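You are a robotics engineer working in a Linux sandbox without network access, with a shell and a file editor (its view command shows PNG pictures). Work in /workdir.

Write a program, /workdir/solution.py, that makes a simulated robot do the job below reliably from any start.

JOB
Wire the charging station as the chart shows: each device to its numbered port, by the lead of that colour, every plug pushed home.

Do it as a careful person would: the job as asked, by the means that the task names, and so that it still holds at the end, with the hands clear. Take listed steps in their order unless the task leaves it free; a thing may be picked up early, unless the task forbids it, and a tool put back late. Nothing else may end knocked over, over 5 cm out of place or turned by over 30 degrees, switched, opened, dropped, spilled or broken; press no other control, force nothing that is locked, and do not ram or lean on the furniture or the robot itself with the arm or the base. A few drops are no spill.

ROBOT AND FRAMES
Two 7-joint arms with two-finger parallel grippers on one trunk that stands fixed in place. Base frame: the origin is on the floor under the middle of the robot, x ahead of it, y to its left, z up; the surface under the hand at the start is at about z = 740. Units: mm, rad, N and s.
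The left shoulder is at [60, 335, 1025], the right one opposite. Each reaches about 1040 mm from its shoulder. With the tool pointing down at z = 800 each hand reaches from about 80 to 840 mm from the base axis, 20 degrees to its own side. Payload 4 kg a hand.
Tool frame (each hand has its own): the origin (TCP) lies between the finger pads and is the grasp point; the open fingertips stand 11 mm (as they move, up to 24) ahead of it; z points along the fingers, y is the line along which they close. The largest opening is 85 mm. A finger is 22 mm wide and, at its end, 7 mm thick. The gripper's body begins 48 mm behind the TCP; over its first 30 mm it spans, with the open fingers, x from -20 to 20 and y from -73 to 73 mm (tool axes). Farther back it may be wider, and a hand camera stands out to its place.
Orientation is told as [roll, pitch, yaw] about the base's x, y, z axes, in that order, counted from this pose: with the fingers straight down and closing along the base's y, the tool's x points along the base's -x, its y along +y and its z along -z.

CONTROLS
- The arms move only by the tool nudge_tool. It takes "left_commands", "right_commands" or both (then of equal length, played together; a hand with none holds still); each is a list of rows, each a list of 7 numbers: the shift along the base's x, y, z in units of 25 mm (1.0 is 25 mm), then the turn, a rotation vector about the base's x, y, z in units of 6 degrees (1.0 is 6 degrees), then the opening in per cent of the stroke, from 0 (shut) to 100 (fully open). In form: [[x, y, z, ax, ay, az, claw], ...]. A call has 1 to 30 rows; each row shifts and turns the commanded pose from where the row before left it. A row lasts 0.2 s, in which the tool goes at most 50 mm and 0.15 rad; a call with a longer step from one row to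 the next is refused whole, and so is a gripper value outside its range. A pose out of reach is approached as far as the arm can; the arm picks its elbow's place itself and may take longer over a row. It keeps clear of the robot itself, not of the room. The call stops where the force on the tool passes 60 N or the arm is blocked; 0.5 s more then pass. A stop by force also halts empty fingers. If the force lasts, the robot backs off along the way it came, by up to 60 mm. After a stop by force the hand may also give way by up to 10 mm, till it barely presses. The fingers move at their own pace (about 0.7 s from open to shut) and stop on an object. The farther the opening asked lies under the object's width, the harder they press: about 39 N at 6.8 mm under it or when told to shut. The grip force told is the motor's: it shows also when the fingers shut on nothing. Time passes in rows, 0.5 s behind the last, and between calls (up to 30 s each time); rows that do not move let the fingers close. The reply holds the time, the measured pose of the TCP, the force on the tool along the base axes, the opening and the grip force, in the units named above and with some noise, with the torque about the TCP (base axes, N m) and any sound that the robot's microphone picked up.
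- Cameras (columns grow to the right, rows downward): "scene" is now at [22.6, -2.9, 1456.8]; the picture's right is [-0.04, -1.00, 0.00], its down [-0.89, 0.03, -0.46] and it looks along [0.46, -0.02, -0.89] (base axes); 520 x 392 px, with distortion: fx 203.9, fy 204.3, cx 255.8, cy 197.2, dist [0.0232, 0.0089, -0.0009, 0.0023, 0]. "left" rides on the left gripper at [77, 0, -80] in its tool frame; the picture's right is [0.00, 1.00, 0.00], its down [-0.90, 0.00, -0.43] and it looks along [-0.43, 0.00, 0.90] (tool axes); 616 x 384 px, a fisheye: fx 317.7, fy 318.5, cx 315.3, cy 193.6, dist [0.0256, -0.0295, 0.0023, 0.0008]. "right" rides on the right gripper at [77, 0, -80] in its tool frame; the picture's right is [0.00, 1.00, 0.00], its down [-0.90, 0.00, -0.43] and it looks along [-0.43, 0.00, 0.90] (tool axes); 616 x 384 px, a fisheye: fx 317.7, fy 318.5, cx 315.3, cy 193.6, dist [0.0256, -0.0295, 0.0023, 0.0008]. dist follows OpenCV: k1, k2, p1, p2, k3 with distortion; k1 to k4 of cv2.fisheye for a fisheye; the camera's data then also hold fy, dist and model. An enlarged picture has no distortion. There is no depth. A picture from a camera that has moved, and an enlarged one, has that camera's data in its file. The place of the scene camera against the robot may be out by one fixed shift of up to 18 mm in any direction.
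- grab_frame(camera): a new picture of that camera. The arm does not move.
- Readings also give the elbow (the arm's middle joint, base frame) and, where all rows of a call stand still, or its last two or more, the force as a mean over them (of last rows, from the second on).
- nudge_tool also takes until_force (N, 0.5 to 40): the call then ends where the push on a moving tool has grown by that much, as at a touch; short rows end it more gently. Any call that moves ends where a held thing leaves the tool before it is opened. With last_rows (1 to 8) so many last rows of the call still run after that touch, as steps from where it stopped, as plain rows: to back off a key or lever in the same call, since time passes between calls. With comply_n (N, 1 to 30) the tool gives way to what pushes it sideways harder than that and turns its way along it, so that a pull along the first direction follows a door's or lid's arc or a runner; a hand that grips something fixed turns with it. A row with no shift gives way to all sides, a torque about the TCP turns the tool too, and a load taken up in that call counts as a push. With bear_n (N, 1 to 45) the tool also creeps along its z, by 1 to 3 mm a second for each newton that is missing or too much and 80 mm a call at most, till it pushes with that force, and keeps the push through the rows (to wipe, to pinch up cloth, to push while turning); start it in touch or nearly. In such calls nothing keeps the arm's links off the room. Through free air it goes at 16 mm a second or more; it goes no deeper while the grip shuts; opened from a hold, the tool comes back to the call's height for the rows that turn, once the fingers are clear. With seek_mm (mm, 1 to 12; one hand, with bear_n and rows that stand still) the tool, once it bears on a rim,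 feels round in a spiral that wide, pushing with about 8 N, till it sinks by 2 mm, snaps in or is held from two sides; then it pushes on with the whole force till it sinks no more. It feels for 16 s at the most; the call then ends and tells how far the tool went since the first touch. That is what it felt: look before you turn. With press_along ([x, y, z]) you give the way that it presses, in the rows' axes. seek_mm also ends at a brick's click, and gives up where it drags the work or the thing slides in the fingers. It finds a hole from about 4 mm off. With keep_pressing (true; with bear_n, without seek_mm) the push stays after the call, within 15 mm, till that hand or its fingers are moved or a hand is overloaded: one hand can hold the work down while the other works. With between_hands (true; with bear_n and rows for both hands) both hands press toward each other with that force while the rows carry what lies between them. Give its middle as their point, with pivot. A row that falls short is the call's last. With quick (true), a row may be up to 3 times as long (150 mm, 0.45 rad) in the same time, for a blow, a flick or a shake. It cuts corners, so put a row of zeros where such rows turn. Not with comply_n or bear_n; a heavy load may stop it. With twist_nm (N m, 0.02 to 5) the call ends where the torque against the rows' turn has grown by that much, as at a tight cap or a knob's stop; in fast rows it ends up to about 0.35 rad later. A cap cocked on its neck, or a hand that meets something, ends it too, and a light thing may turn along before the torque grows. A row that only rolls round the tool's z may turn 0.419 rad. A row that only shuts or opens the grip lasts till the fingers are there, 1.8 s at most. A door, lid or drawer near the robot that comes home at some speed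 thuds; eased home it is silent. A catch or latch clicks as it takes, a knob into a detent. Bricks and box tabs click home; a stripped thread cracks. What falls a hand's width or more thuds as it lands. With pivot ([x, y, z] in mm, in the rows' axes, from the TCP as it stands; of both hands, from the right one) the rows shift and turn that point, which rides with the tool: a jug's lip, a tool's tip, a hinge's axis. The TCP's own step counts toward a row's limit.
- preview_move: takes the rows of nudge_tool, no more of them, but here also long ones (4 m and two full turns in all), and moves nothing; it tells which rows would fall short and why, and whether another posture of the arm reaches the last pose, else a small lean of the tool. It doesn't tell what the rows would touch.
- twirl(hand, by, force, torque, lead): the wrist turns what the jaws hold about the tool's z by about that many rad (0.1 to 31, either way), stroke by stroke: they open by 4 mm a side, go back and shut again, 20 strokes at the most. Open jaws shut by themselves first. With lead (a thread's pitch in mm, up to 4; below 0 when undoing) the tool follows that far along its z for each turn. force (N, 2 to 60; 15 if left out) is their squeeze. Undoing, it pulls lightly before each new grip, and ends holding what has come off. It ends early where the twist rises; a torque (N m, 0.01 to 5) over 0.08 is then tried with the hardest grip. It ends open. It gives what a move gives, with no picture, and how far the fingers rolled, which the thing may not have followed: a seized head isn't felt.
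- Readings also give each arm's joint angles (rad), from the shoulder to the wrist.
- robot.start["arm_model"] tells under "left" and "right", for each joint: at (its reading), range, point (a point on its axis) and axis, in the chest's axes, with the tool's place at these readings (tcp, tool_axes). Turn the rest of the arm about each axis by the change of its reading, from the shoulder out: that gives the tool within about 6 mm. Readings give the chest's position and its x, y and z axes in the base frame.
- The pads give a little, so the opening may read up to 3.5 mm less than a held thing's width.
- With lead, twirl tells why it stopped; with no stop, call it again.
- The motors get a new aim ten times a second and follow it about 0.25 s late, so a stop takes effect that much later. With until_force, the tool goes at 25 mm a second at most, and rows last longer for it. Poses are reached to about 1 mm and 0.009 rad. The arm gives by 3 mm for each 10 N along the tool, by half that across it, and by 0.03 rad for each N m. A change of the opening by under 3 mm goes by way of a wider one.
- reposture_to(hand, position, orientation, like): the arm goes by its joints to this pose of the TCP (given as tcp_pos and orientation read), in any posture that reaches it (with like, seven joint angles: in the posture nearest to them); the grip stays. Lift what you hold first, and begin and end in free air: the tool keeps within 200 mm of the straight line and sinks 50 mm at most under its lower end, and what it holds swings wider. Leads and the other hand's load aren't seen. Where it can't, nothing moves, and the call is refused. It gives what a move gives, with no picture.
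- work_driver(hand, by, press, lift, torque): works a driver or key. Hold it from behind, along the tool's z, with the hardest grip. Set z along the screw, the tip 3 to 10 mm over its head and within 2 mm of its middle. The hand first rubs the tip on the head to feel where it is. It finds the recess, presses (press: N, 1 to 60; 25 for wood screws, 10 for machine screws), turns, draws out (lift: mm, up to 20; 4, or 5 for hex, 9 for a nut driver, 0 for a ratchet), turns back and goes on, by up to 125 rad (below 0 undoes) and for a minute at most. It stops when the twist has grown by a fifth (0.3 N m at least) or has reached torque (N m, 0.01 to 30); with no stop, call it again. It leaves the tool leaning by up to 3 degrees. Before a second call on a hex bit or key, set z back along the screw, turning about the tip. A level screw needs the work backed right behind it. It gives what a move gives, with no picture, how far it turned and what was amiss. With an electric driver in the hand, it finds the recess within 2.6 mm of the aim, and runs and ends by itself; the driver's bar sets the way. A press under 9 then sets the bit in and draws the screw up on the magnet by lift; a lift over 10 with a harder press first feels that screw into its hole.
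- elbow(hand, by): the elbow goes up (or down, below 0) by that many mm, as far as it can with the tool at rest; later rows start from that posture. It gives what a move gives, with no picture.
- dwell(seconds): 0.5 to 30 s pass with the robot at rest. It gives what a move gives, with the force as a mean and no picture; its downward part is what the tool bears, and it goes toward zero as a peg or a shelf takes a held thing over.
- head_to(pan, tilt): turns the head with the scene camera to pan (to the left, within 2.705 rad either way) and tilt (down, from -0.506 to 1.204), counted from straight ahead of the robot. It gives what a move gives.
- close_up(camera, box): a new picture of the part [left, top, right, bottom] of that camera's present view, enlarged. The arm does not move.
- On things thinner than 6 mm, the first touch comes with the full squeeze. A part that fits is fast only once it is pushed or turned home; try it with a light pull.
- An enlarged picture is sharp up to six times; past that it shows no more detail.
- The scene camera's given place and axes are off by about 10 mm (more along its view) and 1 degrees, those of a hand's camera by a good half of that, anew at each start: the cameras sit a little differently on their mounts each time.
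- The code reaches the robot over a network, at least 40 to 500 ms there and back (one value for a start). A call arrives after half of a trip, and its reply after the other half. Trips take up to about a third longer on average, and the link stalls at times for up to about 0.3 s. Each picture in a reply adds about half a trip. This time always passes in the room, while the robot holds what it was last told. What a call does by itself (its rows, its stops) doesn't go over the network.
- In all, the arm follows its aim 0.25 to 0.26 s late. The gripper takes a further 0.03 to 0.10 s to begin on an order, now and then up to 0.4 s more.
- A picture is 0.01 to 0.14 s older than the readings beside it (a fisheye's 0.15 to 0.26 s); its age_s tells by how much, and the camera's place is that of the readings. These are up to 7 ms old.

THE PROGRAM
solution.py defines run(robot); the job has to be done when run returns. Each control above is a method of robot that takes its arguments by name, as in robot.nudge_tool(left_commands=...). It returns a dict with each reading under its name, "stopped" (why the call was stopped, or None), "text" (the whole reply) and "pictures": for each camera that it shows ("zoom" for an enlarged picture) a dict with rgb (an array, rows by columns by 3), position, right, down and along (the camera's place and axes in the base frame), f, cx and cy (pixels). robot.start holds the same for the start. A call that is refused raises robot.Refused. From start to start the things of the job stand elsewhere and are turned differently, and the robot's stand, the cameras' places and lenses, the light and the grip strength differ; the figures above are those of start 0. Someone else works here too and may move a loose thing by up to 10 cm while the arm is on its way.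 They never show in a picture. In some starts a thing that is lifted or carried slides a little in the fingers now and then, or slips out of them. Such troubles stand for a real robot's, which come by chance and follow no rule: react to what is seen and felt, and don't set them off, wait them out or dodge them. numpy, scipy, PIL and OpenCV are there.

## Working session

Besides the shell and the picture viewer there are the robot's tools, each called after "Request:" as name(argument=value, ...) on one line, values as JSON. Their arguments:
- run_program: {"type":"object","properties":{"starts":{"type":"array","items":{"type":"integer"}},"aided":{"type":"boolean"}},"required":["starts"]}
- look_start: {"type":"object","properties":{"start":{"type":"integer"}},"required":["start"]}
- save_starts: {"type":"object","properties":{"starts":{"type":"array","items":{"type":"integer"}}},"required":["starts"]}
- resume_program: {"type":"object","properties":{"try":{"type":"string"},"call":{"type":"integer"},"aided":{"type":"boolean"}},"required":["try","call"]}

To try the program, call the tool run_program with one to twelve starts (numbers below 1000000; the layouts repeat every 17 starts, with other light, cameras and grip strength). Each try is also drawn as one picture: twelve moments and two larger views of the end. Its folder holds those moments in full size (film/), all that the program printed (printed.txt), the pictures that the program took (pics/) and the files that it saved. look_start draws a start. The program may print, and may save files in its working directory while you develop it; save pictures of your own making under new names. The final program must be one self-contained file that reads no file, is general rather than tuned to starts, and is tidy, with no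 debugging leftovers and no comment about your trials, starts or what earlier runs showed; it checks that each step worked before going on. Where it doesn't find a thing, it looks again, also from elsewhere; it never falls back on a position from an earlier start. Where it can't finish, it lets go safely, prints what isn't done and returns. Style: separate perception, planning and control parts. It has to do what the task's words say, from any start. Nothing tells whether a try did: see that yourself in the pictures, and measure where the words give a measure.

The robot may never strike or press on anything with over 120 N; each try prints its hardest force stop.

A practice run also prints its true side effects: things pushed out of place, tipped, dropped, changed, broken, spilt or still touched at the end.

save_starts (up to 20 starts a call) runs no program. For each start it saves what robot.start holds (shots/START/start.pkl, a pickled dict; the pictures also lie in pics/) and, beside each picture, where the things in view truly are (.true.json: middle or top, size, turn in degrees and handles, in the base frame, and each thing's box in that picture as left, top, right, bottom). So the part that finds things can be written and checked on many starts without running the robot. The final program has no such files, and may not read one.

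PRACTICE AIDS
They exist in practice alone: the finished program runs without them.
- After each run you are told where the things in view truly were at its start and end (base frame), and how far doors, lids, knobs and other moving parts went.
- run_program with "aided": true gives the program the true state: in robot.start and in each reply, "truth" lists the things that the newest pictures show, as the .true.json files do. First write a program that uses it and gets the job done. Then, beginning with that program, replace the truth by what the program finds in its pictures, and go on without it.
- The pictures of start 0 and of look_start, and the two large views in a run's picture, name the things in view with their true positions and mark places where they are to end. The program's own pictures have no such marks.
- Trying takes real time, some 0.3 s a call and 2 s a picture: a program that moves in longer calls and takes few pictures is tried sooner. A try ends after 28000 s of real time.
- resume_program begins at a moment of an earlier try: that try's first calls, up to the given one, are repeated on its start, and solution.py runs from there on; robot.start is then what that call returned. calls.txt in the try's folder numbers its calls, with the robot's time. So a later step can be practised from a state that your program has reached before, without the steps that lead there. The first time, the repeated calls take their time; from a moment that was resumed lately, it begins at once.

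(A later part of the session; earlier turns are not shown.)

```bash
cd /workdir; cat dev/p30_leads.py dev/p40_chart.py
```

```text
# ----------------------------------------------------------------------------
# Perception: plugs and cables on the table
# ----------------------------------------------------------------------------

TINTS = {"red": (0.68, -0.32, -0.36), "yellow": (0.40, 0.15, -0.55),
         "green": (-0.24, 0.36, -0.12), "blue": (-0.39, -0.12, 0.51)}
TRACE_STEP = 4.0


def tint_maps(balanced, shade):
    """For each lead's colour, how fully (0 to 1) each pixel has it.  The table's
    grey is 1 in `balanced`; shadow is made up for down to the level `shade`."""
    level = balanced.mean(axis=-1, keepdims=True)
    chroma = (balanced - level) / np.maximum(level, shade)
    tints = np.array([TINTS[colour] for colour in COLOURS])
    lengths = np.linalg.norm(tints, axis=1)
    along = chroma @ (tints / lengths[:, None]).T
    alike = along.max(axis=-1) > 0.85 * np.linalg.norm(chroma, axis=-1)
    nearest = along.argmax(axis=-1)
    return {colour: np.clip(along[..., k] / (0.9 * lengths[k]), 0, 1) * (alike & (nearest == k))
            for k, colour in enumerate(COLOURS)}


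def disc(diameter):
    size = int(round(diameter)) | 1
    return cv2.getStructuringElement(cv2.MORPH_ELLIPSE, (size, size))


def patch(along, aside, step=1.0):
    """Points that fill a rectangle, given by its two ranges, in a thing's own axes."""
    ranges = [np.linspace(a, b, max(int(round((b - a) / step)), 1) + 1) for a, b in (along, aside)]
    return np.stack(np.meshgrid(*ranges), axis=-1).reshape(-1, 2)


def place(points, centre, yaw):
    return centre + points[:, :1] * heading(yaw) + points[:, 1:] * across(yaw)


@dataclass
class Plug:
    colour: str
    centre: np.ndarray
    yaw: float
    score: float

    @property
    def tail(self):
        return self.centre - (BODY_LENGTH / 2 + 3) * heading(self.yaw)


class TableMap:
    """The table from above: where each colour lies, and what else stands on it."""

    BODY = patch((-11, 11), (-5, 5))
    RIM = np.vstack([patch((-11, 11), (7, 9)), patch((-11, 11), (-9, -7)), patch((13, 17), (-6, 6)),
                     patch((-16, -13), (4, 7)), patch((-16, -13), (-7, -4))])
    TAIL = patch((-20, -13), (-1, 1))

    def __init__(self, grid, views, shade=0.7):
        self.grid, self.eye = grid, views[0].origin
        points = grid.points()
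        total, weight = np.zeros(points.shape), np.zeros(grid.shape)
        for view in views:
            colours, inside = view.sample(points)
            share = cv2.distanceTransform(np.pad(inside, 1).astype(np.uint8), cv2.DIST_L2, 3)[1:-1, 1:-1] ** 4
            total += colours / table_grey(colours[inside]) * share[..., None]
            weight += share
        self.seen = weight > 0
        self.colours = np.where(self.seen[..., None], total / np.maximum(weight, 1e-9)[..., None], 1.0)
        self.tints = tint_maps(self.colours, shade)
        for colour, tint in self.tints.items():
            bulky = cv2.morphologyEx((tint > 0.4).astype(np.uint8), cv2.MORPH_OPEN, disc(30 * grid.per_mm))
            self.tints[colour] = tint * (cv2.dilate(bulky, disc(40 * grid.per_mm)) == 0)

    def points_of(self, colour, least=0.4):
        return self.grid.point(*np.nonzero(self.tints[colour] > least))

    def clutter(self):
        """Points that are neither bare table nor part of a lead."""
        smooth = cv2.GaussianBlur(self.colours, (0, 0), 2.0 * self.grid.per_mm)
        level = smooth.mean(axis=-1)
        odd = (level < 0.55) | (level > 1.35) | (np.ptp(smooth, axis=-1) > 0.22) | ~self.seen
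        leads = cv2.dilate((sum(self.tints.values()) > 0.4).astype(np.uint8), disc(16 * self.grid.per_mm))
        return self.grid.point(*np.nonzero(odd & (leads == 0)))[::3]

    def slant(self, point):
        """How far a plug's outline is drawn out to either side by being seen aslant."""
        sight = point - self.eye
        return 0.4 * BODY_HEIGHT * (sight / sight[2] - UP)

    def plugs(self, colour):
        """The plugs of a colour, best first.  Other leads may lie across them."""
        own = self.tints[colour]
        others = sum(self.tints.values()) - own
        filled = cv2.GaussianBlur(own, (0, 0), 4.0 * self.grid.per_mm)

        def fit(pose):
            centre = np.array([pose[0], pose[1], self.grid.middle[2]])
            body, rim, tail = (place(part, centre, pose[2]) for part in (self.BODY, self.RIM, self.TAIL))
            read, slant = self.grid.read, self.slant(centre)
            return (read(own, body).mean() + 0.4 * read(others, body).mean() + 0.15 * (read(own, tail).mean() - 1)
                    - np.minimum(read(own, rim + slant), read(own, rim - slant)).mean())

        found = []
        for row, column, _ in peaks(filled, int(13 * self.grid.per_mm), 0.5, 8):
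            seed = self.grid.point(row, column)
            poses = [(*(seed + shift * heading(yaw))[:2], yaw)
                     for yaw in np.arange(0, 2 * np.pi, np.pi / 12) for shift in (-5, 0, 5)]
            poses.sort(key=fit, reverse=True)
            turned = next(pose for pose in poses if np.cos(pose[2] - poses[0][2]) < 0)
            pose = max((climb(fit, start, (1.5, 1.5, 0.1)) for start in (poses[0], turned)), key=fit)
            found.append(Plug(colour, np.array([pose[0], pose[1], TABLE_Z + BODY_HEIGHT / 2]),
                              wrap(pose[2]), fit(pose)))
        kept = []
        for plug in sorted(found, key=lambda plug: -plug.score):
            if plug.score > 0.6 and all(np.linalg.norm(plug.centre - other.centre) > 10 for other in kept):
                kept.append(plug)
        return kept

    def trace(self, colour, start, yaw):
        """A cable's middle line from a point on, in steps of TRACE_STEP.  It
        keeps its course where it crosses itself or runs under another lead."""
        own = cv2.GaussianBlur(self.tints[colour], (0, 0), 1.2 * self.grid.per_mm)
        worth = own + 0.3 * (sum(self.tints.values()) - self.tints[colour])
        turns, bends = (values.reshape(-1, 1) for values in np.meshgrid(np.linspace(-0.5, 0.5, 17),
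                                                                        np.linspace(-0.3, 0.3, 13)))
        weights = 0.85 ** np.arange(7)
        line = [np.array([start[0], start[1], TABLE_Z + CABLE_WIDTH / 2])]
        while len(line) * TRACE_STEP < LEAD_LENGTH + 2 * BODY_LENGTH:
            courses = yaw + turns + bends * np.arange(len(weights))
            steps = np.stack([np.cos(courses), np.sin(courses), 0 * courses], axis=-1)
            arcs = line[-1] + TRACE_STEP * np.cumsum(steps, axis=1)
            scores = self.grid.read(worth, arcs) @ weights / weights.sum() - (0.5 * turns ** 2 + bends ** 2).ravel()
            best = int(np.argmax(scores))
            if self.grid.read(own, arcs[best]).max() < 0.25:
                break
            line.append(arcs[best, 0])
            yaw = courses[best, 0]
        return np.array(line)


def table_grey(colours):
    """The colour of the table: the commonest of the brighter greys."""
    colours = colours.reshape(-1, 3)[::7]
    level = colours.mean(axis=1)
    return np.median(colours[level > 0.7 * np.percentile(level, 70)], axis=0)


def climb(score, start, steps):
    simplex = np.vstack([start, np.array(start) + np.diag(steps)])
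    return minimize(lambda x: -score(x), start, method="Nelder-Mead",
                    options={"initial_simplex": simplex, "xatol": 0.01, "fatol": 1e-4}).x

# ----------------------------------------------------------------------------
# Perception: the charger from afar, and the chart
# ----------------------------------------------------------------------------

def charger_candidates(view):
    """Where a white box of the charger's size stands, best first, as (middle of its ports, yaw)."""
    depth, width, height = CHARGER_SIZE
    found = []
    for yaw in np.arange(-0.45, 0.46, 0.15):
        grid = plan_grid((600.0, 0.0, TABLE_Z + height), yaw, (560, 1000), 0.4)
        colours, inside = view.sample(grid.points())
        light = ndimage.grey_closing(np.log(colours.min(axis=-1) + 8.0), 5).astype(np.float32)

        def block(rows, columns, down=0.0, right=0.0):
            size = (int(columns * grid.per_mm) | 1, int(rows * grid.per_mm) | 1)
            return np.roll(cv2.blur(light, size), (-int(down * grid.per_mm), -int(right * grid.per_mm)), (0, 1))

        top = np.min([block(depth - 15, width / 4, 0, side * width / 3) for side in (-1, 0, 1)], axis=0)
        around = np.max([block(depth - 15, 12, 0, width / 2 + 14), block(depth - 15, 12, 0, -width / 2 - 14),
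                         block(12, width - 20, -depth / 2 - 12), block(12, width - 20, depth / 2 + 60)], axis=0)
        for row, column, score in peaks((top - around) * inside, 25, 0.03, 3):
            middle = grid.point(row, column) - depth / 2 * heading(yaw)
            found.append((score, np.array([middle[0], middle[1], TABLE_Z + PORT_RISE]), yaw))
    kept = []
    for _, middle, yaw in sorted(found, key=lambda candidate: -candidate[0]):
        if all(np.linalg.norm(middle - other) > 50 for other, _ in kept):
            kept.append((middle, yaw))
    return kept


def row_pose(view, pixels):
    """The middle and the yaw of the charger's ports, from one picture."""
    points = view.hit(pixels, (0, 0, TABLE_Z + PORT_RISE), UP)
    leftward = points[0] - points[-1]
    return points.mean(axis=0), float(np.arctan2(-leftward[0], leftward[1]))


@dataclass
class Wire:
    """One line of the chart: the port's number, the device's place from the left and its colour."""
    colour: str
    number: int
    place: int
    shade: np.ndarray


def chart_grid(middle, yaw):
    return Grid(middle + CHART_BEHIND * heading(yaw) + 110 * UP, -UP, -across(yaw), (340, 760), 1.0)


def read_chart(view, middle, yaw):
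    """The chart's four U-shaped lines as Wires, or None."""
    colours, inside = view.sample(chart_grid(middle, yaw).points())
    level = colours.mean(axis=-1) * inside
    balanced = colours / np.median(colours[level > np.percentile(level, 85)], axis=0)
    ends = []
    for colour, tint in tint_maps(balanced, 0.3).items():
        tips = u_tips((tint > 0.45) & inside, ndimage.maximum_filter(balanced.min(axis=-1), 13) > 0.7)
        if tips is None:
            return None
        ends += [(column, row, colour) for row, column in tips]
    ends.sort()
    runs = [ends[k:k + CHARGER_PORTS] for k in range(len(ends) - CHARGER_PORTS + 1)]
    runs = [run for run in runs if len({end[2] for end in run}) == CHARGER_PORTS]
    if not runs:
        return None
    at_charger = min(runs, key=lambda run: run[-1][0] - run[0][0])
    numbered = [colour for _, _, colour in at_charger]
    wires = []
    for rank, (column, row, colour) in enumerate(end for end in ends if end not in at_charger):
        icon = balanced[max(row - 26, 0):max(row - 10, 1), max(column - 5, 0):column + 6]
        wires.append(Wire(colour, numbered.index(colour) + 1, rank, np.median(icon.reshape(-1, 3), axis=0)))
    return wires


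def u_tips(mask, on_paper):
    """The two upper ends, as (row, column), of the largest U drawn in a mask, or None."""
    labels, _ = ndimage.label(mask, np.ones((3, 3)))
    best, best_size = None, 150
    for label, (rows, columns) in enumerate(ndimage.find_objects(labels), 1):
        shape = labels[rows, columns] == label
        height, width = shape.shape
        arms, count = ndimage.label(shape[:int(height * 0.7)], np.ones((3, 3)))
        hollow = shape.mean() < 0.5 and shape[int(height * 0.7):].any(axis=0).mean() > 0.8
        if count == 2 and hollow and min(height, width) > 20 and shape.sum() > best_size \
                and on_paper[rows, columns][shape].mean() > 0.7:
            cells = [np.argwhere(arms == arm) for arm in (1, 2)]
            best = [(rows.start + int(cell[0, 0]), columns.start + int(cell[:20, 1].mean())) for cell in cells]
            best_size = shape.sum()
    return best


def match_devices(wires, shades):
    """For each wire, which of the real devices (their colours, from left to right) its icon shows."""
    def looks(shade):
        return np.concatenate([[0.35 * np.log(shade.mean() + 0.03)], shade / (shade.mean() + 0.03)])

    icons = np.array([looks(wire.shade) for wire in wires])
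    devices = np.array([looks(shade) for shade in shades])
    unlike = np.linalg.norm((icons - icons.mean(axis=0))[:, None] - (devices - devices.mean(axis=0)), axis=-1)
    out_of_order = np.abs(np.array([wire.place for wire in wires])[:, None] - np.arange(len(shades)))
    return linear_sum_assignment(unlike + 0.1 * out_of_order)[1]
```

```bash
cd /workdir; cat dev/p50_held.py dev/p60_survey.py dev/p70_arm.py
```

```text
# ----------------------------------------------------------------------------
# Perception: the plug between the fingers
# ----------------------------------------------------------------------------

@dataclass
class Hold:
    """How a plug sits in the hand: its middle ahead of, left of and below the TCP, and its nose-down pitch."""
    ahead: float
    left: float
    below: float
    pitch: float


def hand_axes(hand):
    """Ahead, left and up for a hand at this pose, as columns."""
    return Rotation.from_euler("xyz", hand[3:]).as_matrix()


def edge(profile, near, reach, sign):
    """Where a profile rises (sign 1) or falls (-1) most steeply within reach of an index."""
    slope = sign * ndimage.gaussian_filter1d(profile, 1.5, order=1)
    first = max(int(near - reach), 1)
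    best = first + int(np.argmax(slope[first:min(int(near + reach), len(slope) - 2) + 1]))
    return best + vertex(*slope[best - 1:best + 2])


def measure_hold(view, hand, colour, below, grey):
    """The held plug's pose from its front, rear and side edges, or None if it is not there."""
    ahead, left, up = hand_axes(hand).T
    grid = Grid(hand[:3] - (below - BODY_HEIGHT / 2) * up, ahead, left, (60, 24), 8.0)
    tint = tint_maps(view.sample(grid.points())[0] / grey, 0.12)[colour]
    mm = grid.per_mm
    body = cv2.blur(tint, (int(10 * mm) | 1, int(27 * mm) | 1), borderType=cv2.BORDER_CONSTANT)
    if body.max() < 0.5:
        return None
    row, column = ndimage.center_of_mass(body > 0.95 * body.max())
    sideways = tint[max(int(row - 5 * mm), 0):int(row + 9 * mm)].mean(axis=0)
    column = np.mean([edge(sideways, column - sign * BODY_WIDTH / 2 * mm, 2.5 * mm, sign) for sign in (1, -1)])
    offset = np.abs(np.arange(tint.shape[1]) - column) / mm
    front = edge(tint[:, offset < 3.0].mean(axis=1), row + 15 * mm, 9 * mm, -1)
    rear = edge(tint[:, (offset > 3.2) & (offset < 4.6)].mean(axis=1), row - 15 * mm, 9 * mm, 1)
    seen = view.project(grid.point(np.array([front, rear]), np.array([column, column])))[:, 1]
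    aside = float((grid.point(row, column) - hand[:3]) @ left)
    corner = np.array([BODY_LENGTH, BODY_HEIGHT]) / 2 - BODY_ROUNDING

    def misses(x):
        diagonal = Rotation.from_rotvec(x[1] * left).apply(corner[0] * ahead + corner[1] * up)
        middle = hand[:3] + x[0] * ahead + aside * left - below * up
        return view.project(np.array([middle + diagonal, middle - diagonal]))[:, 1] - seen

    forward, pitch = least_squares(misses, [0.0, 0.0], x_scale=[1.0, 0.05]).x
    return Hold(float(forward), aside, below, float(pitch))

# ----------------------------------------------------------------------------
# Perception: the state of the whole job
# ----------------------------------------------------------------------------

@dataclass(eq=False)
class Port:
    """A port, the colour that belongs in it, and its place from the middle of the charger's ports."""
    name: str
    colour: str
    offset: np.ndarray
    occupied: bool = False
    home: bool = False


@dataclass
class Station:
    """The row of ports.  Each hand has its own estimate of the middle, which suits its camera."""
    middles: dict
    yaw: float
    ports: list

    @property
    def middle(self):
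        return np.mean(list(self.middles.values()), axis=0)

    def point(self, port, hand=None):
        return self.middles.get(hand, self.middle) + port.offset

    def local(self, points):
        """Points as (depth behind the ports' faces, distance to the left)."""
        return (np.asarray(points) - self.middle) @ np.column_stack([heading(self.yaw), across(self.yaw)])

    def on_table(self, points):
        return place(np.atleast_2d(points), np.append(self.middle[:2], TABLE_Z + BODY_HEIGHT / 2), self.yaw)

    def plug_space(self, port, length):
        """Points on a plug that sits in the port, and on its cable."""
        return place(patch((-length, 0), (-BODY_WIDTH / 2, BODY_WIDTH / 2), 3.0), self.point(port), self.yaw)


@dataclass(eq=False)
class End:
    """A loose end of a lead: its plug, if that shows, and the cable's line from there on."""
    colour: str
    plug: Plug
    line: np.ndarray

    @property
    def point(self):
        return self.plug.centre if self.plug else self.line[0]


class Survey:
    """What the scene camera shows: the occupied ports, the loose ends and all that is in the way."""

    def __init__(self, station, views):
        self.station = station
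        near, far = WORK_DEPTH
        middle = station.on_table(((near + far) / 2, 0.0))[0] + 2 * UP
        self.table = TableMap(plan_grid(middle, station.yaw, (far - near, 2 * WORK_HALF_WIDTH), 1.0), views)
        for port in station.ports:
            port.occupied = plug_share(views, station, port) > (0.35 if port.home else 0.6)
            port.home = port.home and port.occupied
        self.lead_points = {colour: self.table.points_of(colour) for colour in COLOURS}
        self.ends = {colour: self.loose_ends(colour) for colour in COLOURS}
        clutter = self.table.clutter()
        self.clutter = clutter[station.local(clutter)[:, 0] > HAND_DEPTH[0]]
        self.fixtures = np.vstack([station.on_table(patch((-6, 0), (-STATION_HALF_WIDTH, STATION_HALF_WIDTH), 3.0)),
                                   *(station.plug_space(port, 55) for port in station.ports if port.occupied)])

    def ports(self, colour, occupied=None):
        return [port for port in self.station.ports if port.colour == colour and occupied in (None, port.occupied)]

    def loose_ends(self, colour):
        missing = len(self.ports(colour, False))
        if not missing or len(self.lead_points[colour]) < 100:
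            return []
        ends = [End(colour, plug, self.table.trace(colour, plug.tail, plug.yaw + np.pi))
                for plug in self.table.plugs(colour)[:missing]]
        while len(ends) < missing:
            ends.append(End(colour, None, (ends[0].line if ends else self.cable_line(colour))[::-1]))
        return ends

    def cable_line(self, colour):
        """The line of a lead that shows no loose plug: from its port, or else from end to end."""
        points, backward = self.lead_points[colour], self.station.yaw + np.pi
        for port in self.ports(colour, True):
            leaving = self.station.point(port) + 25 * heading(backward)
            return self.table.trace(colour, min(points, key=lambda point: np.linalg.norm(point - leaving)), backward)
        lines = [self.table.trace(colour, points[len(points) // 2], yaw) for yaw in np.arange(8) * np.pi / 4]
        best = max(range(4), key=lambda k: len(lines[k]) + len(lines[k + 4]))
        return np.vstack([lines[best][:0:-1], lines[best + 4]])


def plug_share(views, station, port):
    """How much of a plug of the port's colour shows in it, from 0 to 1."""
    body = place(patch((-22, -8), (-3.5, 3.5)), station.point(port) + 2 * UP, station.yaw)[None]
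    shares = [0.0]
    for view in views:
        colours, inside = view.sample(body)
        if inside.all():
            shares.append((tint_maps(colours / table_grey(view.rgb), 0.7)[port.colour] > 0.62).mean())
    return max(shares)

# ----------------------------------------------------------------------------
# Control: the robot and its arms
# ----------------------------------------------------------------------------

class Trouble(Exception):
    """A step did not work; the program looks again and plans anew."""


def pose(position, yaw=0.0, pitch=0.0, roll=0.0):
    return np.array([*position, roll, pitch, yaw], float)


def shifted(base, shift):
    return base + np.array([*shift, 0.0, 0.0, 0.0])


class Rig:
    """The robot with its latest readings."""

    def __init__(self, robot):
        self.robot = robot
        self.readings = dict(robot.start)
        self.sounds = []
        self.arms = {name: Arm(self, name) for name in HANDS}
        self.scene_mount = np.zeros(6)
        self.head = self.scene = None

    def call(self, control, **arguments):
        try:
            reply = getattr(self.robot, control)(**arguments)
        except self.robot.Refused as refusal:
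            raise Trouble(f"{control} was refused: {refusal}") from refusal
        self.readings.update(reply)
        self.sounds += [line for line in reply["text"].splitlines() if line.startswith("heard")]
        return reply

    def heard(self, sound):
        return any(sound in line for line in self.sounds)

    def enlarge(self, camera, whole, points, mount):
        """A close-up of the part of the view `whole` that holds the points."""
        pixels = whole.project(points)
        size = np.array(whole.picture["rgb"].shape[1::-1])
        low = np.clip(pixels.min(axis=0), 0, size - 40)
        high = np.clip(pixels.max(axis=0), low + 40, size)
        reply = self.call("close_up", camera=camera, box=[int(round(edge)) for edge in (*low, *high)])
        return View(reply["pictures"]["zoom"], mount)

    def turn_head(self, pan, tilt):
        if self.head != (pan, tilt):
            self.call("head_to", pan=pan, tilt=tilt)
            self.call("dwell", seconds=0.5)
            self.head, self.scene = (pan, tilt), self.call("grab_frame", camera="scene")["pictures"]["scene"]

    def scene_close_up(self, points):
        return self.enlarge("scene", View(self.scene, self.scene_mount), points, self.scene_mount)


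class Arm:
    """One arm.  Poses are [x, y, z, roll, pitch, yaw]; the yaw is not wrapped,
    so that the wrist turns the way on which it has room."""

    def __init__(self, rig, name):
        self.rig, self.name, self.side = rig, name, SIDE[name]
        self.mount = np.zeros(6)
        self.aim = pose((0, 0, 0), self.side * WRIST_MIDDLE)
        self.aim = self.measured
        self.claw = self.width / STROKE * 100

    def reading(self, key):
        return np.array(self.rig.readings[f"{self.name}_{key}"], float)

    @property
    def measured(self):
        now = np.concatenate([self.reading("tcp_pos"), self.reading("orientation")])
        now[5] = self.aim[5] + wrap(now[5] - self.aim[5])
        return now

    @property
    def width(self):
        return float(self.reading("grip_width"))

    def wrist_yaw(self, yaw):
        return self.side * WRIST_MIDDLE + wrap(yaw - self.side * WRIST_MIDDLE)

    def rows(self, waypoints, step, turn):
        rows, start = [], self.aim
        for goal in waypoints:
            count = int(np.ceil(max(np.linalg.norm(goal[:3] - start[:3]) / step,
                                    np.linalg.norm(goal[3:] - start[3:]) / turn, 1)))
            way = np.linspace(start, goal, count + 1)
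            for before, after in zip(way, way[1:]):
                rotation = Rotation.from_matrix(tool_axes(*after[3:]) @ tool_axes(*before[3:]).T)
                rows.append([*((after[:3] - before[:3]) / 25), *(np.degrees(rotation.as_rotvec()) / 6),
                             np.clip(self.claw, 0, 100)])
            start = goal
        return [[float(value) for value in row] for row in rows]

    def move(self, *waypoints, step=40.0, settle=0, **options):
        """Goes through the waypoints; returns why it was stopped, or None."""
        rows = self.rows([*waypoints, *[waypoints[-1]] * settle], step, 0.13)
        for first in range(0, len(rows), 30):
            reply = self.rig.call("nudge_tool", **{f"{self.name}_commands": rows[first:first + 30]}, **options)
            if reply["stopped"] or "out of reach" in reply["text"]:
                self.aim = self.measured
                return reply["stopped"] or "out of reach"
        self.aim = waypoints[-1]
        return None

    def go(self, *waypoints, **options):
        """A move that has to arrive."""
        stopped = self.move(*waypoints, **options)
        if stopped:
            raise Trouble(f"the {self.name} arm did not arrive: {stopped}")

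    def set_opening(self, millimetres):
        self.claw = millimetres / STROKE * 100
        self.move(self.aim, settle=2)

    def reaches(self, *waypoints):
        rows = self.rows(waypoints, 200.0, 0.8)
        return "every row is in reach" in self.rig.call("preview_move", **{f"{self.name}_commands": rows})["text"]

    def park(self):
        """Takes the arm out of the scene camera's view, in a posture from which it reaches the most."""
        goal = pose(PARK_POSITION * [1, self.side, 1], self.side * PARK_YAW)
        if self.move(goal) or np.abs(self.reading("joint angles") - PARK_JOINTS).max() > 0.8:
            self.rig.call("reposture_to", hand=self.name, position=goal[:3].tolist(), orientation=goal[3:].tolist(),
                          like=PARK_JOINTS)
            self.aim = goal
            self.aim = self.measured

    def camera(self):
        """The hand camera's whole view from where the arm stands, without a picture."""
        now = self.measured
        axes = tool_axes(*now[3:])
        right, down, along = (axes @ CAMERA_AXES_IN_TOOL).T
        picture = dict(self.rig.robot.start["pictures"][self.name], position=now[:3] + axes @ CAMERA_IN_TOOL,
                       right=right, down=down, along=along)
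        return View(picture, self.mount)

    def look(self, points):
        return self.rig.enlarge(self.name, self.camera(), points, self.mount)
```

```bash
cd /workdir; cat dev/p65_plan.py
```

```text
# ----------------------------------------------------------------------------
# Planning
# ----------------------------------------------------------------------------

GRIP_BEHIND = 3.5
BODY_OPENINGS = (24.0, 18.0)
CABLE_OPENINGS = (22.0, 14.0)
SHORT_REACH = 62.0
LEASH = 300.0
CLUTTER_MARGIN = 50.0
# A lead that is laid down by its bend: how far ahead its plugs touch down, and where they come to lie.
TOUCH_DOWN = 260.0
LAID_LENGTH, LAID_HALF_WIDTH = 200.0, 42.0
MOST_LIFTS = 6


@dataclass
class Grip:
    """Where the fingers take a lead.  `yaw` points to the plug's tip; the plug's
    middle is `reach` away.  A crowded grip may put a finger on another cable."""
    end: End
    point: np.ndarray
    yaw: float
    opening: float
    reach: float
    crowded: bool = False

    @property
    def on_body(self):
        return self.reach <= GRIP_BEHIND


@dataclass
class Spot:
    """A place on the table, and the way that the plugs point from there."""
    point: np.ndarray
    yaw: float


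@dataclass
class Move:
    """Takes a lead by a grip to a port, or else to one of some spots.  A lead that
    is taken near its `bend` is lifted whole, and the spots are for the bend."""
    grip: Grip
    port: Port = None
    spots: list = field(default_factory=list)
    bend: Spot = None


def in_frame(points, centre, yaw):
    return (points - centre) @ np.column_stack([heading(yaw), across(yaw)])


def distance_to(things, points):
    return cKDTree(things[:, :2]).query(points[:, :2])[0] if len(things) else np.full(len(points), np.inf)


def distance_to_segments(point, start, ends):
    ways = (ends - start)[:, :2]
    share = np.clip(ways @ (point - start)[:2] / np.maximum((ways ** 2).sum(axis=1), 1e-9), 0, 1)
    return np.linalg.norm(share[:, None] * ways - (point - start)[:2], axis=1)


def fingers_fit(point, yaw, opening, held_width, own, others):
    """Whether the fingers can come down and close there on nothing but the thing between them."""
    def hit(points, inner):
        along, aside = np.abs(in_frame(points, point, yaw)).T
        return np.sum((along < FINGER_WIDTH / 2 + 1.5) & (aside >= inner)
                      & (aside < opening / 2 + FINGER_THICKNESS + 1.5))

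    return hit(own, held_width / 2 + 2.5) + hit(others, 0.0) < 3


def knuckles_clear(station, point, yaw):
    """Whether the wider parts of the hand keep off the devices."""
    return station.local(place(patch((-16, 16), (-45, 45), 100), point, yaw))[:, 0].max() < -4


def body_grip(station, end, own, others, seeming_width):
    point = end.plug.centre - GRIP_BEHIND * heading(end.plug.yaw)
    for opening in BODY_OPENINGS:
        if fingers_fit(point, end.plug.yaw, opening, seeming_width, own, others) \
                and knuckles_clear(station, point, end.plug.yaw):
            return Grip(end, point, end.plug.yaw, opening, GRIP_BEHIND)
    return None


def pinch(station, end, index, own, others, crowded=False):
    """The grip on the cable at a point of an end's line, if there is room for it."""
    forward = end.line[index - 2] - end.line[index + 2]
    point, yaw = end.line[index], np.arctan2(forward[1], forward[0])
    reach = TRACE_STEP * index + (BODY_LENGTH / 2 + 3 if end.plug else 0)
    if knuckles_clear(station, point, yaw) \
            and fingers_fit(point, yaw, CABLE_OPENINGS[-1] + 4, CABLE_WIDTH + 6, own, others):
        return Grip(end, point, yaw, CABLE_OPENINGS[-1], reach, crowded)
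    return None


def cable_grips(station, end, own, others, crowded=False):
    """Places to pinch the cable, from the plug on, some way apart."""
    index = 5 if end.plug else 9
    while index < min(len(end.line) - 3, 0.6 * LEAD_LENGTH / TRACE_STEP):
        grip = pinch(station, end, index, own, others, crowded)
        if grip and station.local(grip.point)[0] > HAND_DEPTH[0]:
            yield grip
            index += 6
        index += 1


def middle_of(ends):
    """The better traced end of a loose lead and the index of the lead's middle on its line, or None."""
    whole = (LEAD_LENGTH + 2 * BODY_LENGTH) / TRACE_STEP
    end = max(ends, key=lambda end: len(end.line))
    if len(end.line) > 0.8 * whole:
        return end, len(end.line) // 2 - (3 if end.plug else 0)
    return (end, int(whole / 2) - 4) if end.plug and len(end.line) > 0.6 * whole else None


def bend_at(line, index):
    inward = line[index - 18] + line[index + 18] - 2 * line[index]
    return Spot(line[index], np.arctan2(inward[1], inward[0]))


def legs_cross(line):
    """Whether a lead touches or crosses itself."""
    near = np.array(list(cKDTree(line[:, :2]).query_pairs(9.0))).reshape(-1, 2)
    return bool(np.any(np.abs(near[:, 0] - near[:, 1]) > 12))


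def reach_from(hand, points):
    return np.linalg.norm(points[..., :2] - SHOULDER[hand], axis=-1)


def reaches_down(hand, points):
    return (reach_from(hand, points) > LOW_REACH[0]) & (reach_from(hand, points) < LOW_REACH[1])


def spread(cost, usable, points, apart, most):
    """The indices of the cheapest usable points that lie some way apart."""
    chosen, usable = [], usable.copy()
    while usable.any() and len(chosen) < most:
        chosen.append(int(np.argmin(np.where(usable, cost, np.inf))))
        usable &= np.linalg.norm(points - points[chosen[-1]], axis=1) > apart
    return chosen


class Planner:
    """Proposes moves, best first.

    The leads whose ports lie widest apart go first, so that the others can be
    laid down between their legs.  A lead that is far from its ports, or that may
    be caught in another, is first lifted out by its bend and laid on top, before
    its ports.  Where that cannot be done, its plugs go in stages, and a plug
    that cannot be gripped is drawn clear by its cable.  No plug passes its
    mate, which would twist the lead."""

    def __init__(self, station):
        self.station = station
        self.lifts = dict.fromkeys(COLOURS, 0)
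        self.pinches = dict.fromkeys(COLOURS, 0)
        self.setbacks = []
        self.on_top = self.awkward = self.survey = None

    def note(self, move, worked):
        colour = move.grip.end.colour
        self.pinches[colour] = 0 if move.grip.on_body or move.bend else self.pinches[colour] + 1
        self.lifts[colour] += move.bend is not None
        self.on_top = colour if worked and move.bend or colour == self.on_top else None
        self.awkward = colour if move.port and not worked else None
        if not worked:
            self.setbacks.append(move.grip)

    def failures(self, grip):
        return sum(other.end.colour == grip.end.colour and np.linalg.norm(other.point - grip.point) < 10
                   for other in self.setbacks)

    def moves(self, survey):
        self.survey = survey
        for colour in sorted((colour for colour in COLOURS if survey.ends[colour]), key=self.effort):
            if not self.lies_well(colour):
                for lead in (colour, *self.neighbours(colour)):
                    yield from self.lifting_moves(lead)
            yield from self.wiring_moves(colour)
            yield from self.staging_moves(colour)
            yield from self.freeing_moves(colour)

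    def effort(self, colour):
        first, last = self.survey.ports(colour)
        in_the_way = sum(distance_to(self.survey.lead_points[other], self.landing(colour)[None])[0] < 70
                         for other in self.loose_besides(colour))
        troubles = sum(grip.end.colour == colour for grip in self.setbacks) + self.lifts[colour]
        return (0.5 * self.way(colour) + 60 * in_the_way - 3 * np.linalg.norm(first.offset - last.offset)
                + 150 * max(troubles - 4, 0) - 1000 * (len(self.survey.ends[colour]) == 1))

    def loose_besides(self, colour):
        return [other for other in COLOURS if other != colour and self.survey.ends[other]]

    def before(self, port):
        return self.station.point(port) - 110 * heading(self.station.yaw)

    def landing(self, colour):
        """Where the middle between a lead's plugs had best lie."""
        return np.mean([self.before(port) for port in self.survey.ports(colour)], axis=0)

    def way(self, colour):
        middle = np.mean([end.point for end in self.survey.ends[colour]], axis=0)
        return np.linalg.norm((middle - self.landing(colour))[:2])

    def neighbours(self, colour):
        """The other leads that touch a lead or lie close to its loose plugs."""
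        points = self.survey.lead_points
        plugs = np.array([end.point for end in self.survey.ends[colour]])
        return [other for other in COLOURS if other != colour
                and (distance_to(points[other], points[colour][::5]).min() < 5
                     or distance_to(points[other], plugs).min() < 22)]

    def lies_well(self, colour):
        """Whether a lead can be wired from where it lies."""
        ends = self.survey.ends[colour]
        if not all(self.plug_grip(end) for end in ends):
            return False
        return len(ends) == 1 or (
            all(np.cos(end.plug.yaw - self.station.yaw) > 0.6 for end in ends) and self.way(colour) < 115
            and not legs_cross(ends[0].line) and colour != self.awkward
            and (colour == self.on_top or not self.neighbours(colour)))

    def surroundings(self, colour):
        points = self.survey.lead_points
        return points[colour], np.vstack([self.survey.fixtures, *(points[c] for c in COLOURS if c != colour)])

    def plug_grip(self, end):
        """The grip on an end's plug.  Where pinches have not helped, the hand camera is left to judge the room."""
        if end.plug is None or distance_to(self.survey.clutter, end.point[None])[0] < 20:
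            return None
        own, others = self.surroundings(end.colour)
        if self.pinches[end.colour] >= 2:
            own, others = own[:0], self.survey.fixtures
        grip = body_grip(self.station, end, own, others, BODY_WIDTH + BODY_HEIGHT)
        return grip if grip and self.failures(grip) < 2 else None

    def grips(self, end):
        """Ways to take an end, the best first."""
        own, others = self.surroundings(end.colour)
        clear = cable_grips(self.station, end, own, np.vstack([others, self.survey.clutter]))
        crowded = cable_grips(self.station, end, own[:0], np.vstack([self.survey.fixtures, self.survey.clutter]), True)
        pinches = [grip for grip in (*clear, *crowded) if not self.failures(grip)]
        return [grip for grip in (self.plug_grip(end), *pinches) if grip][:4]

    def lifting_moves(self, colour):
        """Moves that lift a lead by its bend and lay it down before its ports."""
        ends = self.survey.ends[colour]
        found = len(ends) == 2 and self.lifts[colour] < MOST_LIFTS and middle_of(ends)
        if not found:
            return
        end, middle = found
        own, others = self.surroundings(colour)
        others, tried = np.vstack([others, self.survey.clutter]), []
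        for index in sorted(range(middle - 12, middle + 13), key=lambda index: abs(index - middle)):
            grip = pinch(self.station, end, index, own, others)
            hands = [hand for hand in HANDS if grip and reaches_down(hand, grip.point)]
            if hands and not self.failures(grip) and all(abs(index - other) > 3 for other in tried):
                tried.append(index)
                yield Move(grip, spots=self.landing_spots(colour, hands), bend=bend_at(end.line, middle))

    def landing_spots(self, colour, hands):
        """Spots for a lead's bend that leave its plugs clear and near their ports, and other leads free."""
        survey, station = self.survey, self.station
        local = patch((HAND_DEPTH[0] + 2, -190), (-WORK_HALF_WIDTH + 90, WORK_HALF_WIDTH - 90), 8.0)
        turns = np.repeat(np.linspace(-0.9, 0.9, 13), len(local))
        bends = station.on_table(np.tile(local, (13, 1)))
        forward, leftward = (np.array([axis(station.yaw + turn) for turn in turns]) for axis in (heading, across))
        middles, touch_downs = bends + LAID_LENGTH * forward, bends + TOUCH_DOWN * forward
        usable = np.any([reaches_down(hand, bends) & (reach_from(hand, touch_downs) < HIGH_REACH)
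                         for hand in hands], axis=0) & (station.local(touch_downs)[:, 0] < -30)

        things = self.surroundings(colour)[1]
        loose = np.vstack([things[:0], *(survey.lead_points[other] for other in self.loose_besides(colour))])
        cost = np.linalg.norm((middles - self.landing(colour))[:, :2], axis=1) + 60 * np.abs(turns)
        cost += 3 * np.maximum(30 - distance_to(things, bends), 0)
        for side in (-LAID_HALF_WIDTH * leftward, LAID_HALF_WIDTH * leftward):
            room = distance_to(things, middles + side)
            cost += 6 * np.maximum(36 - room, 0)
            usable &= room > 18
            for ahead in np.linspace(25, TOUCH_DOWN, 6):
                leg = bends + ahead * forward + side
                usable &= distance_to(survey.clutter, leg) > 25
                cost += 6 * (distance_to(loose, leg) < 25)
        return [Spot(bends[index], station.yaw + turns[index])
                for index in spread(cost, usable, np.hstack([bends, touch_downs]), 40, 6)]

    def anchor(self, end):
        """Where the other end of a lead is."""
        return ([other.point for other in self.survey.ends[end.colour] if other is not end]
                + [self.station.point(port) for port in self.survey.ports(end.colour, True)])[0]

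    def port_for(self, end):
        """The free port on the end's own side of its lead."""
        leftward = across(self.station.yaw)
        side = (end.point - self.anchor(end)) @ leftward
        return max(self.survey.ports(end.colour, False), key=lambda port: side * port.offset @ leftward)

    def kept_apart(self, end, points):
        """How far points lie to the end's own side of its mate."""
        port = self.port_for(end)
        other = next(other for other in self.survey.ports(end.colour) if other is not port)
        return (points - self.anchor(end)) @ unit(port.offset - other.offset)

    def wiring_moves(self, colour):
        moves = []
        for end in self.survey.ends[colour]:
            grip, port = self.plug_grip(end), self.port_for(end)
            seat = self.station.point(port) - BODY_LENGTH / 2 * heading(self.station.yaw)
            span = np.linalg.norm(seat - self.anchor(end))
            if grip and span < LEASH and self.kept_apart(end, seat) > 15:
                room = distance_to(self.surroundings(colour)[1], end.point[None])[0]
                moves.append((span + 2 * min(room, 50) + 150 * self.failures(grip), Move(grip, port)))
        return [move for _, move in sorted(moves, key=lambda entry: entry[0])]

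    def staging_moves(self, colour):
        """Moves that lay a plug nearer to its port, or turn it so that the hand there can take it."""
        moves = []
        for end in self.survey.ends[colour]:
            grip, wanted = self.plug_grip(end), self.before(self.port_for(end))
            spots = self.free_spots(grip, wanted) if grip else []
            if spots:
                gain = np.linalg.norm((grip.point - wanted)[:2]) - np.linalg.norm((spots[0].point - wanted)[:2])
                moves.append((gain, Move(grip, spots=spots)))
        blocked = len(moves) < len(self.survey.ends[colour])
        return [move for gain, move in sorted(moves, key=lambda entry: -entry[0]) if gain > 40 or not blocked]

    def freeing_moves(self, colour):
        """Moves that take a plug by its cable to where it can be gripped."""
        moves = []
        for end in self.survey.ends[colour]:
            wanted = 0.6 * end.point + 0.4 * self.before(self.port_for(end))
            for grip in self.grips(end):
                if not grip.on_body:
                    spots = self.free_spots(grip, wanted) if grip.reach < SHORT_REACH else []
                    cost = grip.reach + 1000 * grip.crowded + 2000 * (self.plug_grip(end) is not None)
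                    moves.append((cost, Move(grip, spots=spots or self.drawing_spots(grip))))
        return [move for _, move in sorted(moves, key=lambda entry: entry[0])]

    def within_bounds(self, grip, points):
        """Which points the fingers may take a grip to: over bare table, and not so far as to pull its other plug out."""
        depth, aside = self.station.local(points).T
        usable = (depth > HAND_DEPTH[0]) & (depth < HAND_DEPTH[1]) & (np.abs(aside) < WORK_HALF_WIDTH - 40)
        for port in self.survey.ports(grip.end.colour, True):
            usable &= np.linalg.norm(points - self.station.point(port), axis=1) < LEASH + 50 - grip.reach
        return usable & (distance_to(self.survey.clutter, points) > CLUTTER_MARGIN)

    def drawing_spots(self, grip):
        """Spots to which a cable is pulled so that its plug follows."""
        yaws = grip.yaw + np.array([0.0, 0.6, -0.6, 1.2, -1.2, 1.8, -1.8])
        points = np.array([grip.point - 70 * heading(yaw) for yaw in yaws])
        return [Spot(point, grip.yaw + (yaw - grip.yaw) / 2)
                for point, yaw, usable in zip(points, yaws, self.within_bounds(grip, points)) if usable]

    def free_spots(self, grip, wanted):
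        """Spots that leave a grip's plug lying clear, those that leave it near `wanted` first."""
        survey, station, end = self.survey, self.station, grip.end
        local = patch(PLUG_DEPTH, (-WORK_HALF_WIDTH + 40, WORK_HALF_WIDTH - 40), 8.0)
        middles = station.on_table(local)
        halfway = int(LEAD_LENGTH / TRACE_STEP / 2)
        bend = end.line[min(halfway, len(end.line) - 1)]
        ahead, aside = in_frame(middles, bend, station.yaw).T
        yaws = station.yaw + np.clip(np.arctan2(aside, np.maximum(ahead, 100)), -0.4, 0.4)
        headings = np.array([heading(yaw) for yaw in yaws])
        points = middles - grip.reach * headings

        things = np.vstack([self.surroundings(end.colour)[1], end.line[halfway + 20:], self.anchor(end)])
        room = distance_to(things, middles)
        cost = np.linalg.norm((middles - wanted)[:, :2], axis=1) + 5 * np.maximum(40 - room, 0)
        cost += 2 * np.maximum(22 - distance_to(things, middles - 32 * headings), 0)
        cost += np.maximum(PLUG_DEPTH[0] + 60 - local[:, 0], 0)
        for other in (other for ends in survey.ends.values() for other in ends if other is not end):
            cost += 60 * (distance_to_segments(other.point, bend, middles) < 24)
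            if other.colour != end.colour:
                cost += 25 * np.any([distance_to_segments(at, bend, middles) < 9 for at in other.line[::4]], axis=0)

        span = max(LEASH - 15, np.linalg.norm(end.point - self.anchor(end)) - 30)
        usable = (room > 27) & self.within_bounds(grip, points) & (np.linalg.norm(middles - end.point, axis=1) > 20)
        usable &= (np.linalg.norm(middles - self.anchor(end), axis=1) < span) & (self.kept_apart(end, middles) > 40)
        usable &= distance_to(survey.clutter, middles) > CLUTTER_MARGIN
        return [Spot(points[index], yaws[index]) for index in spread(cost, usable, points, 45, 6)]
```

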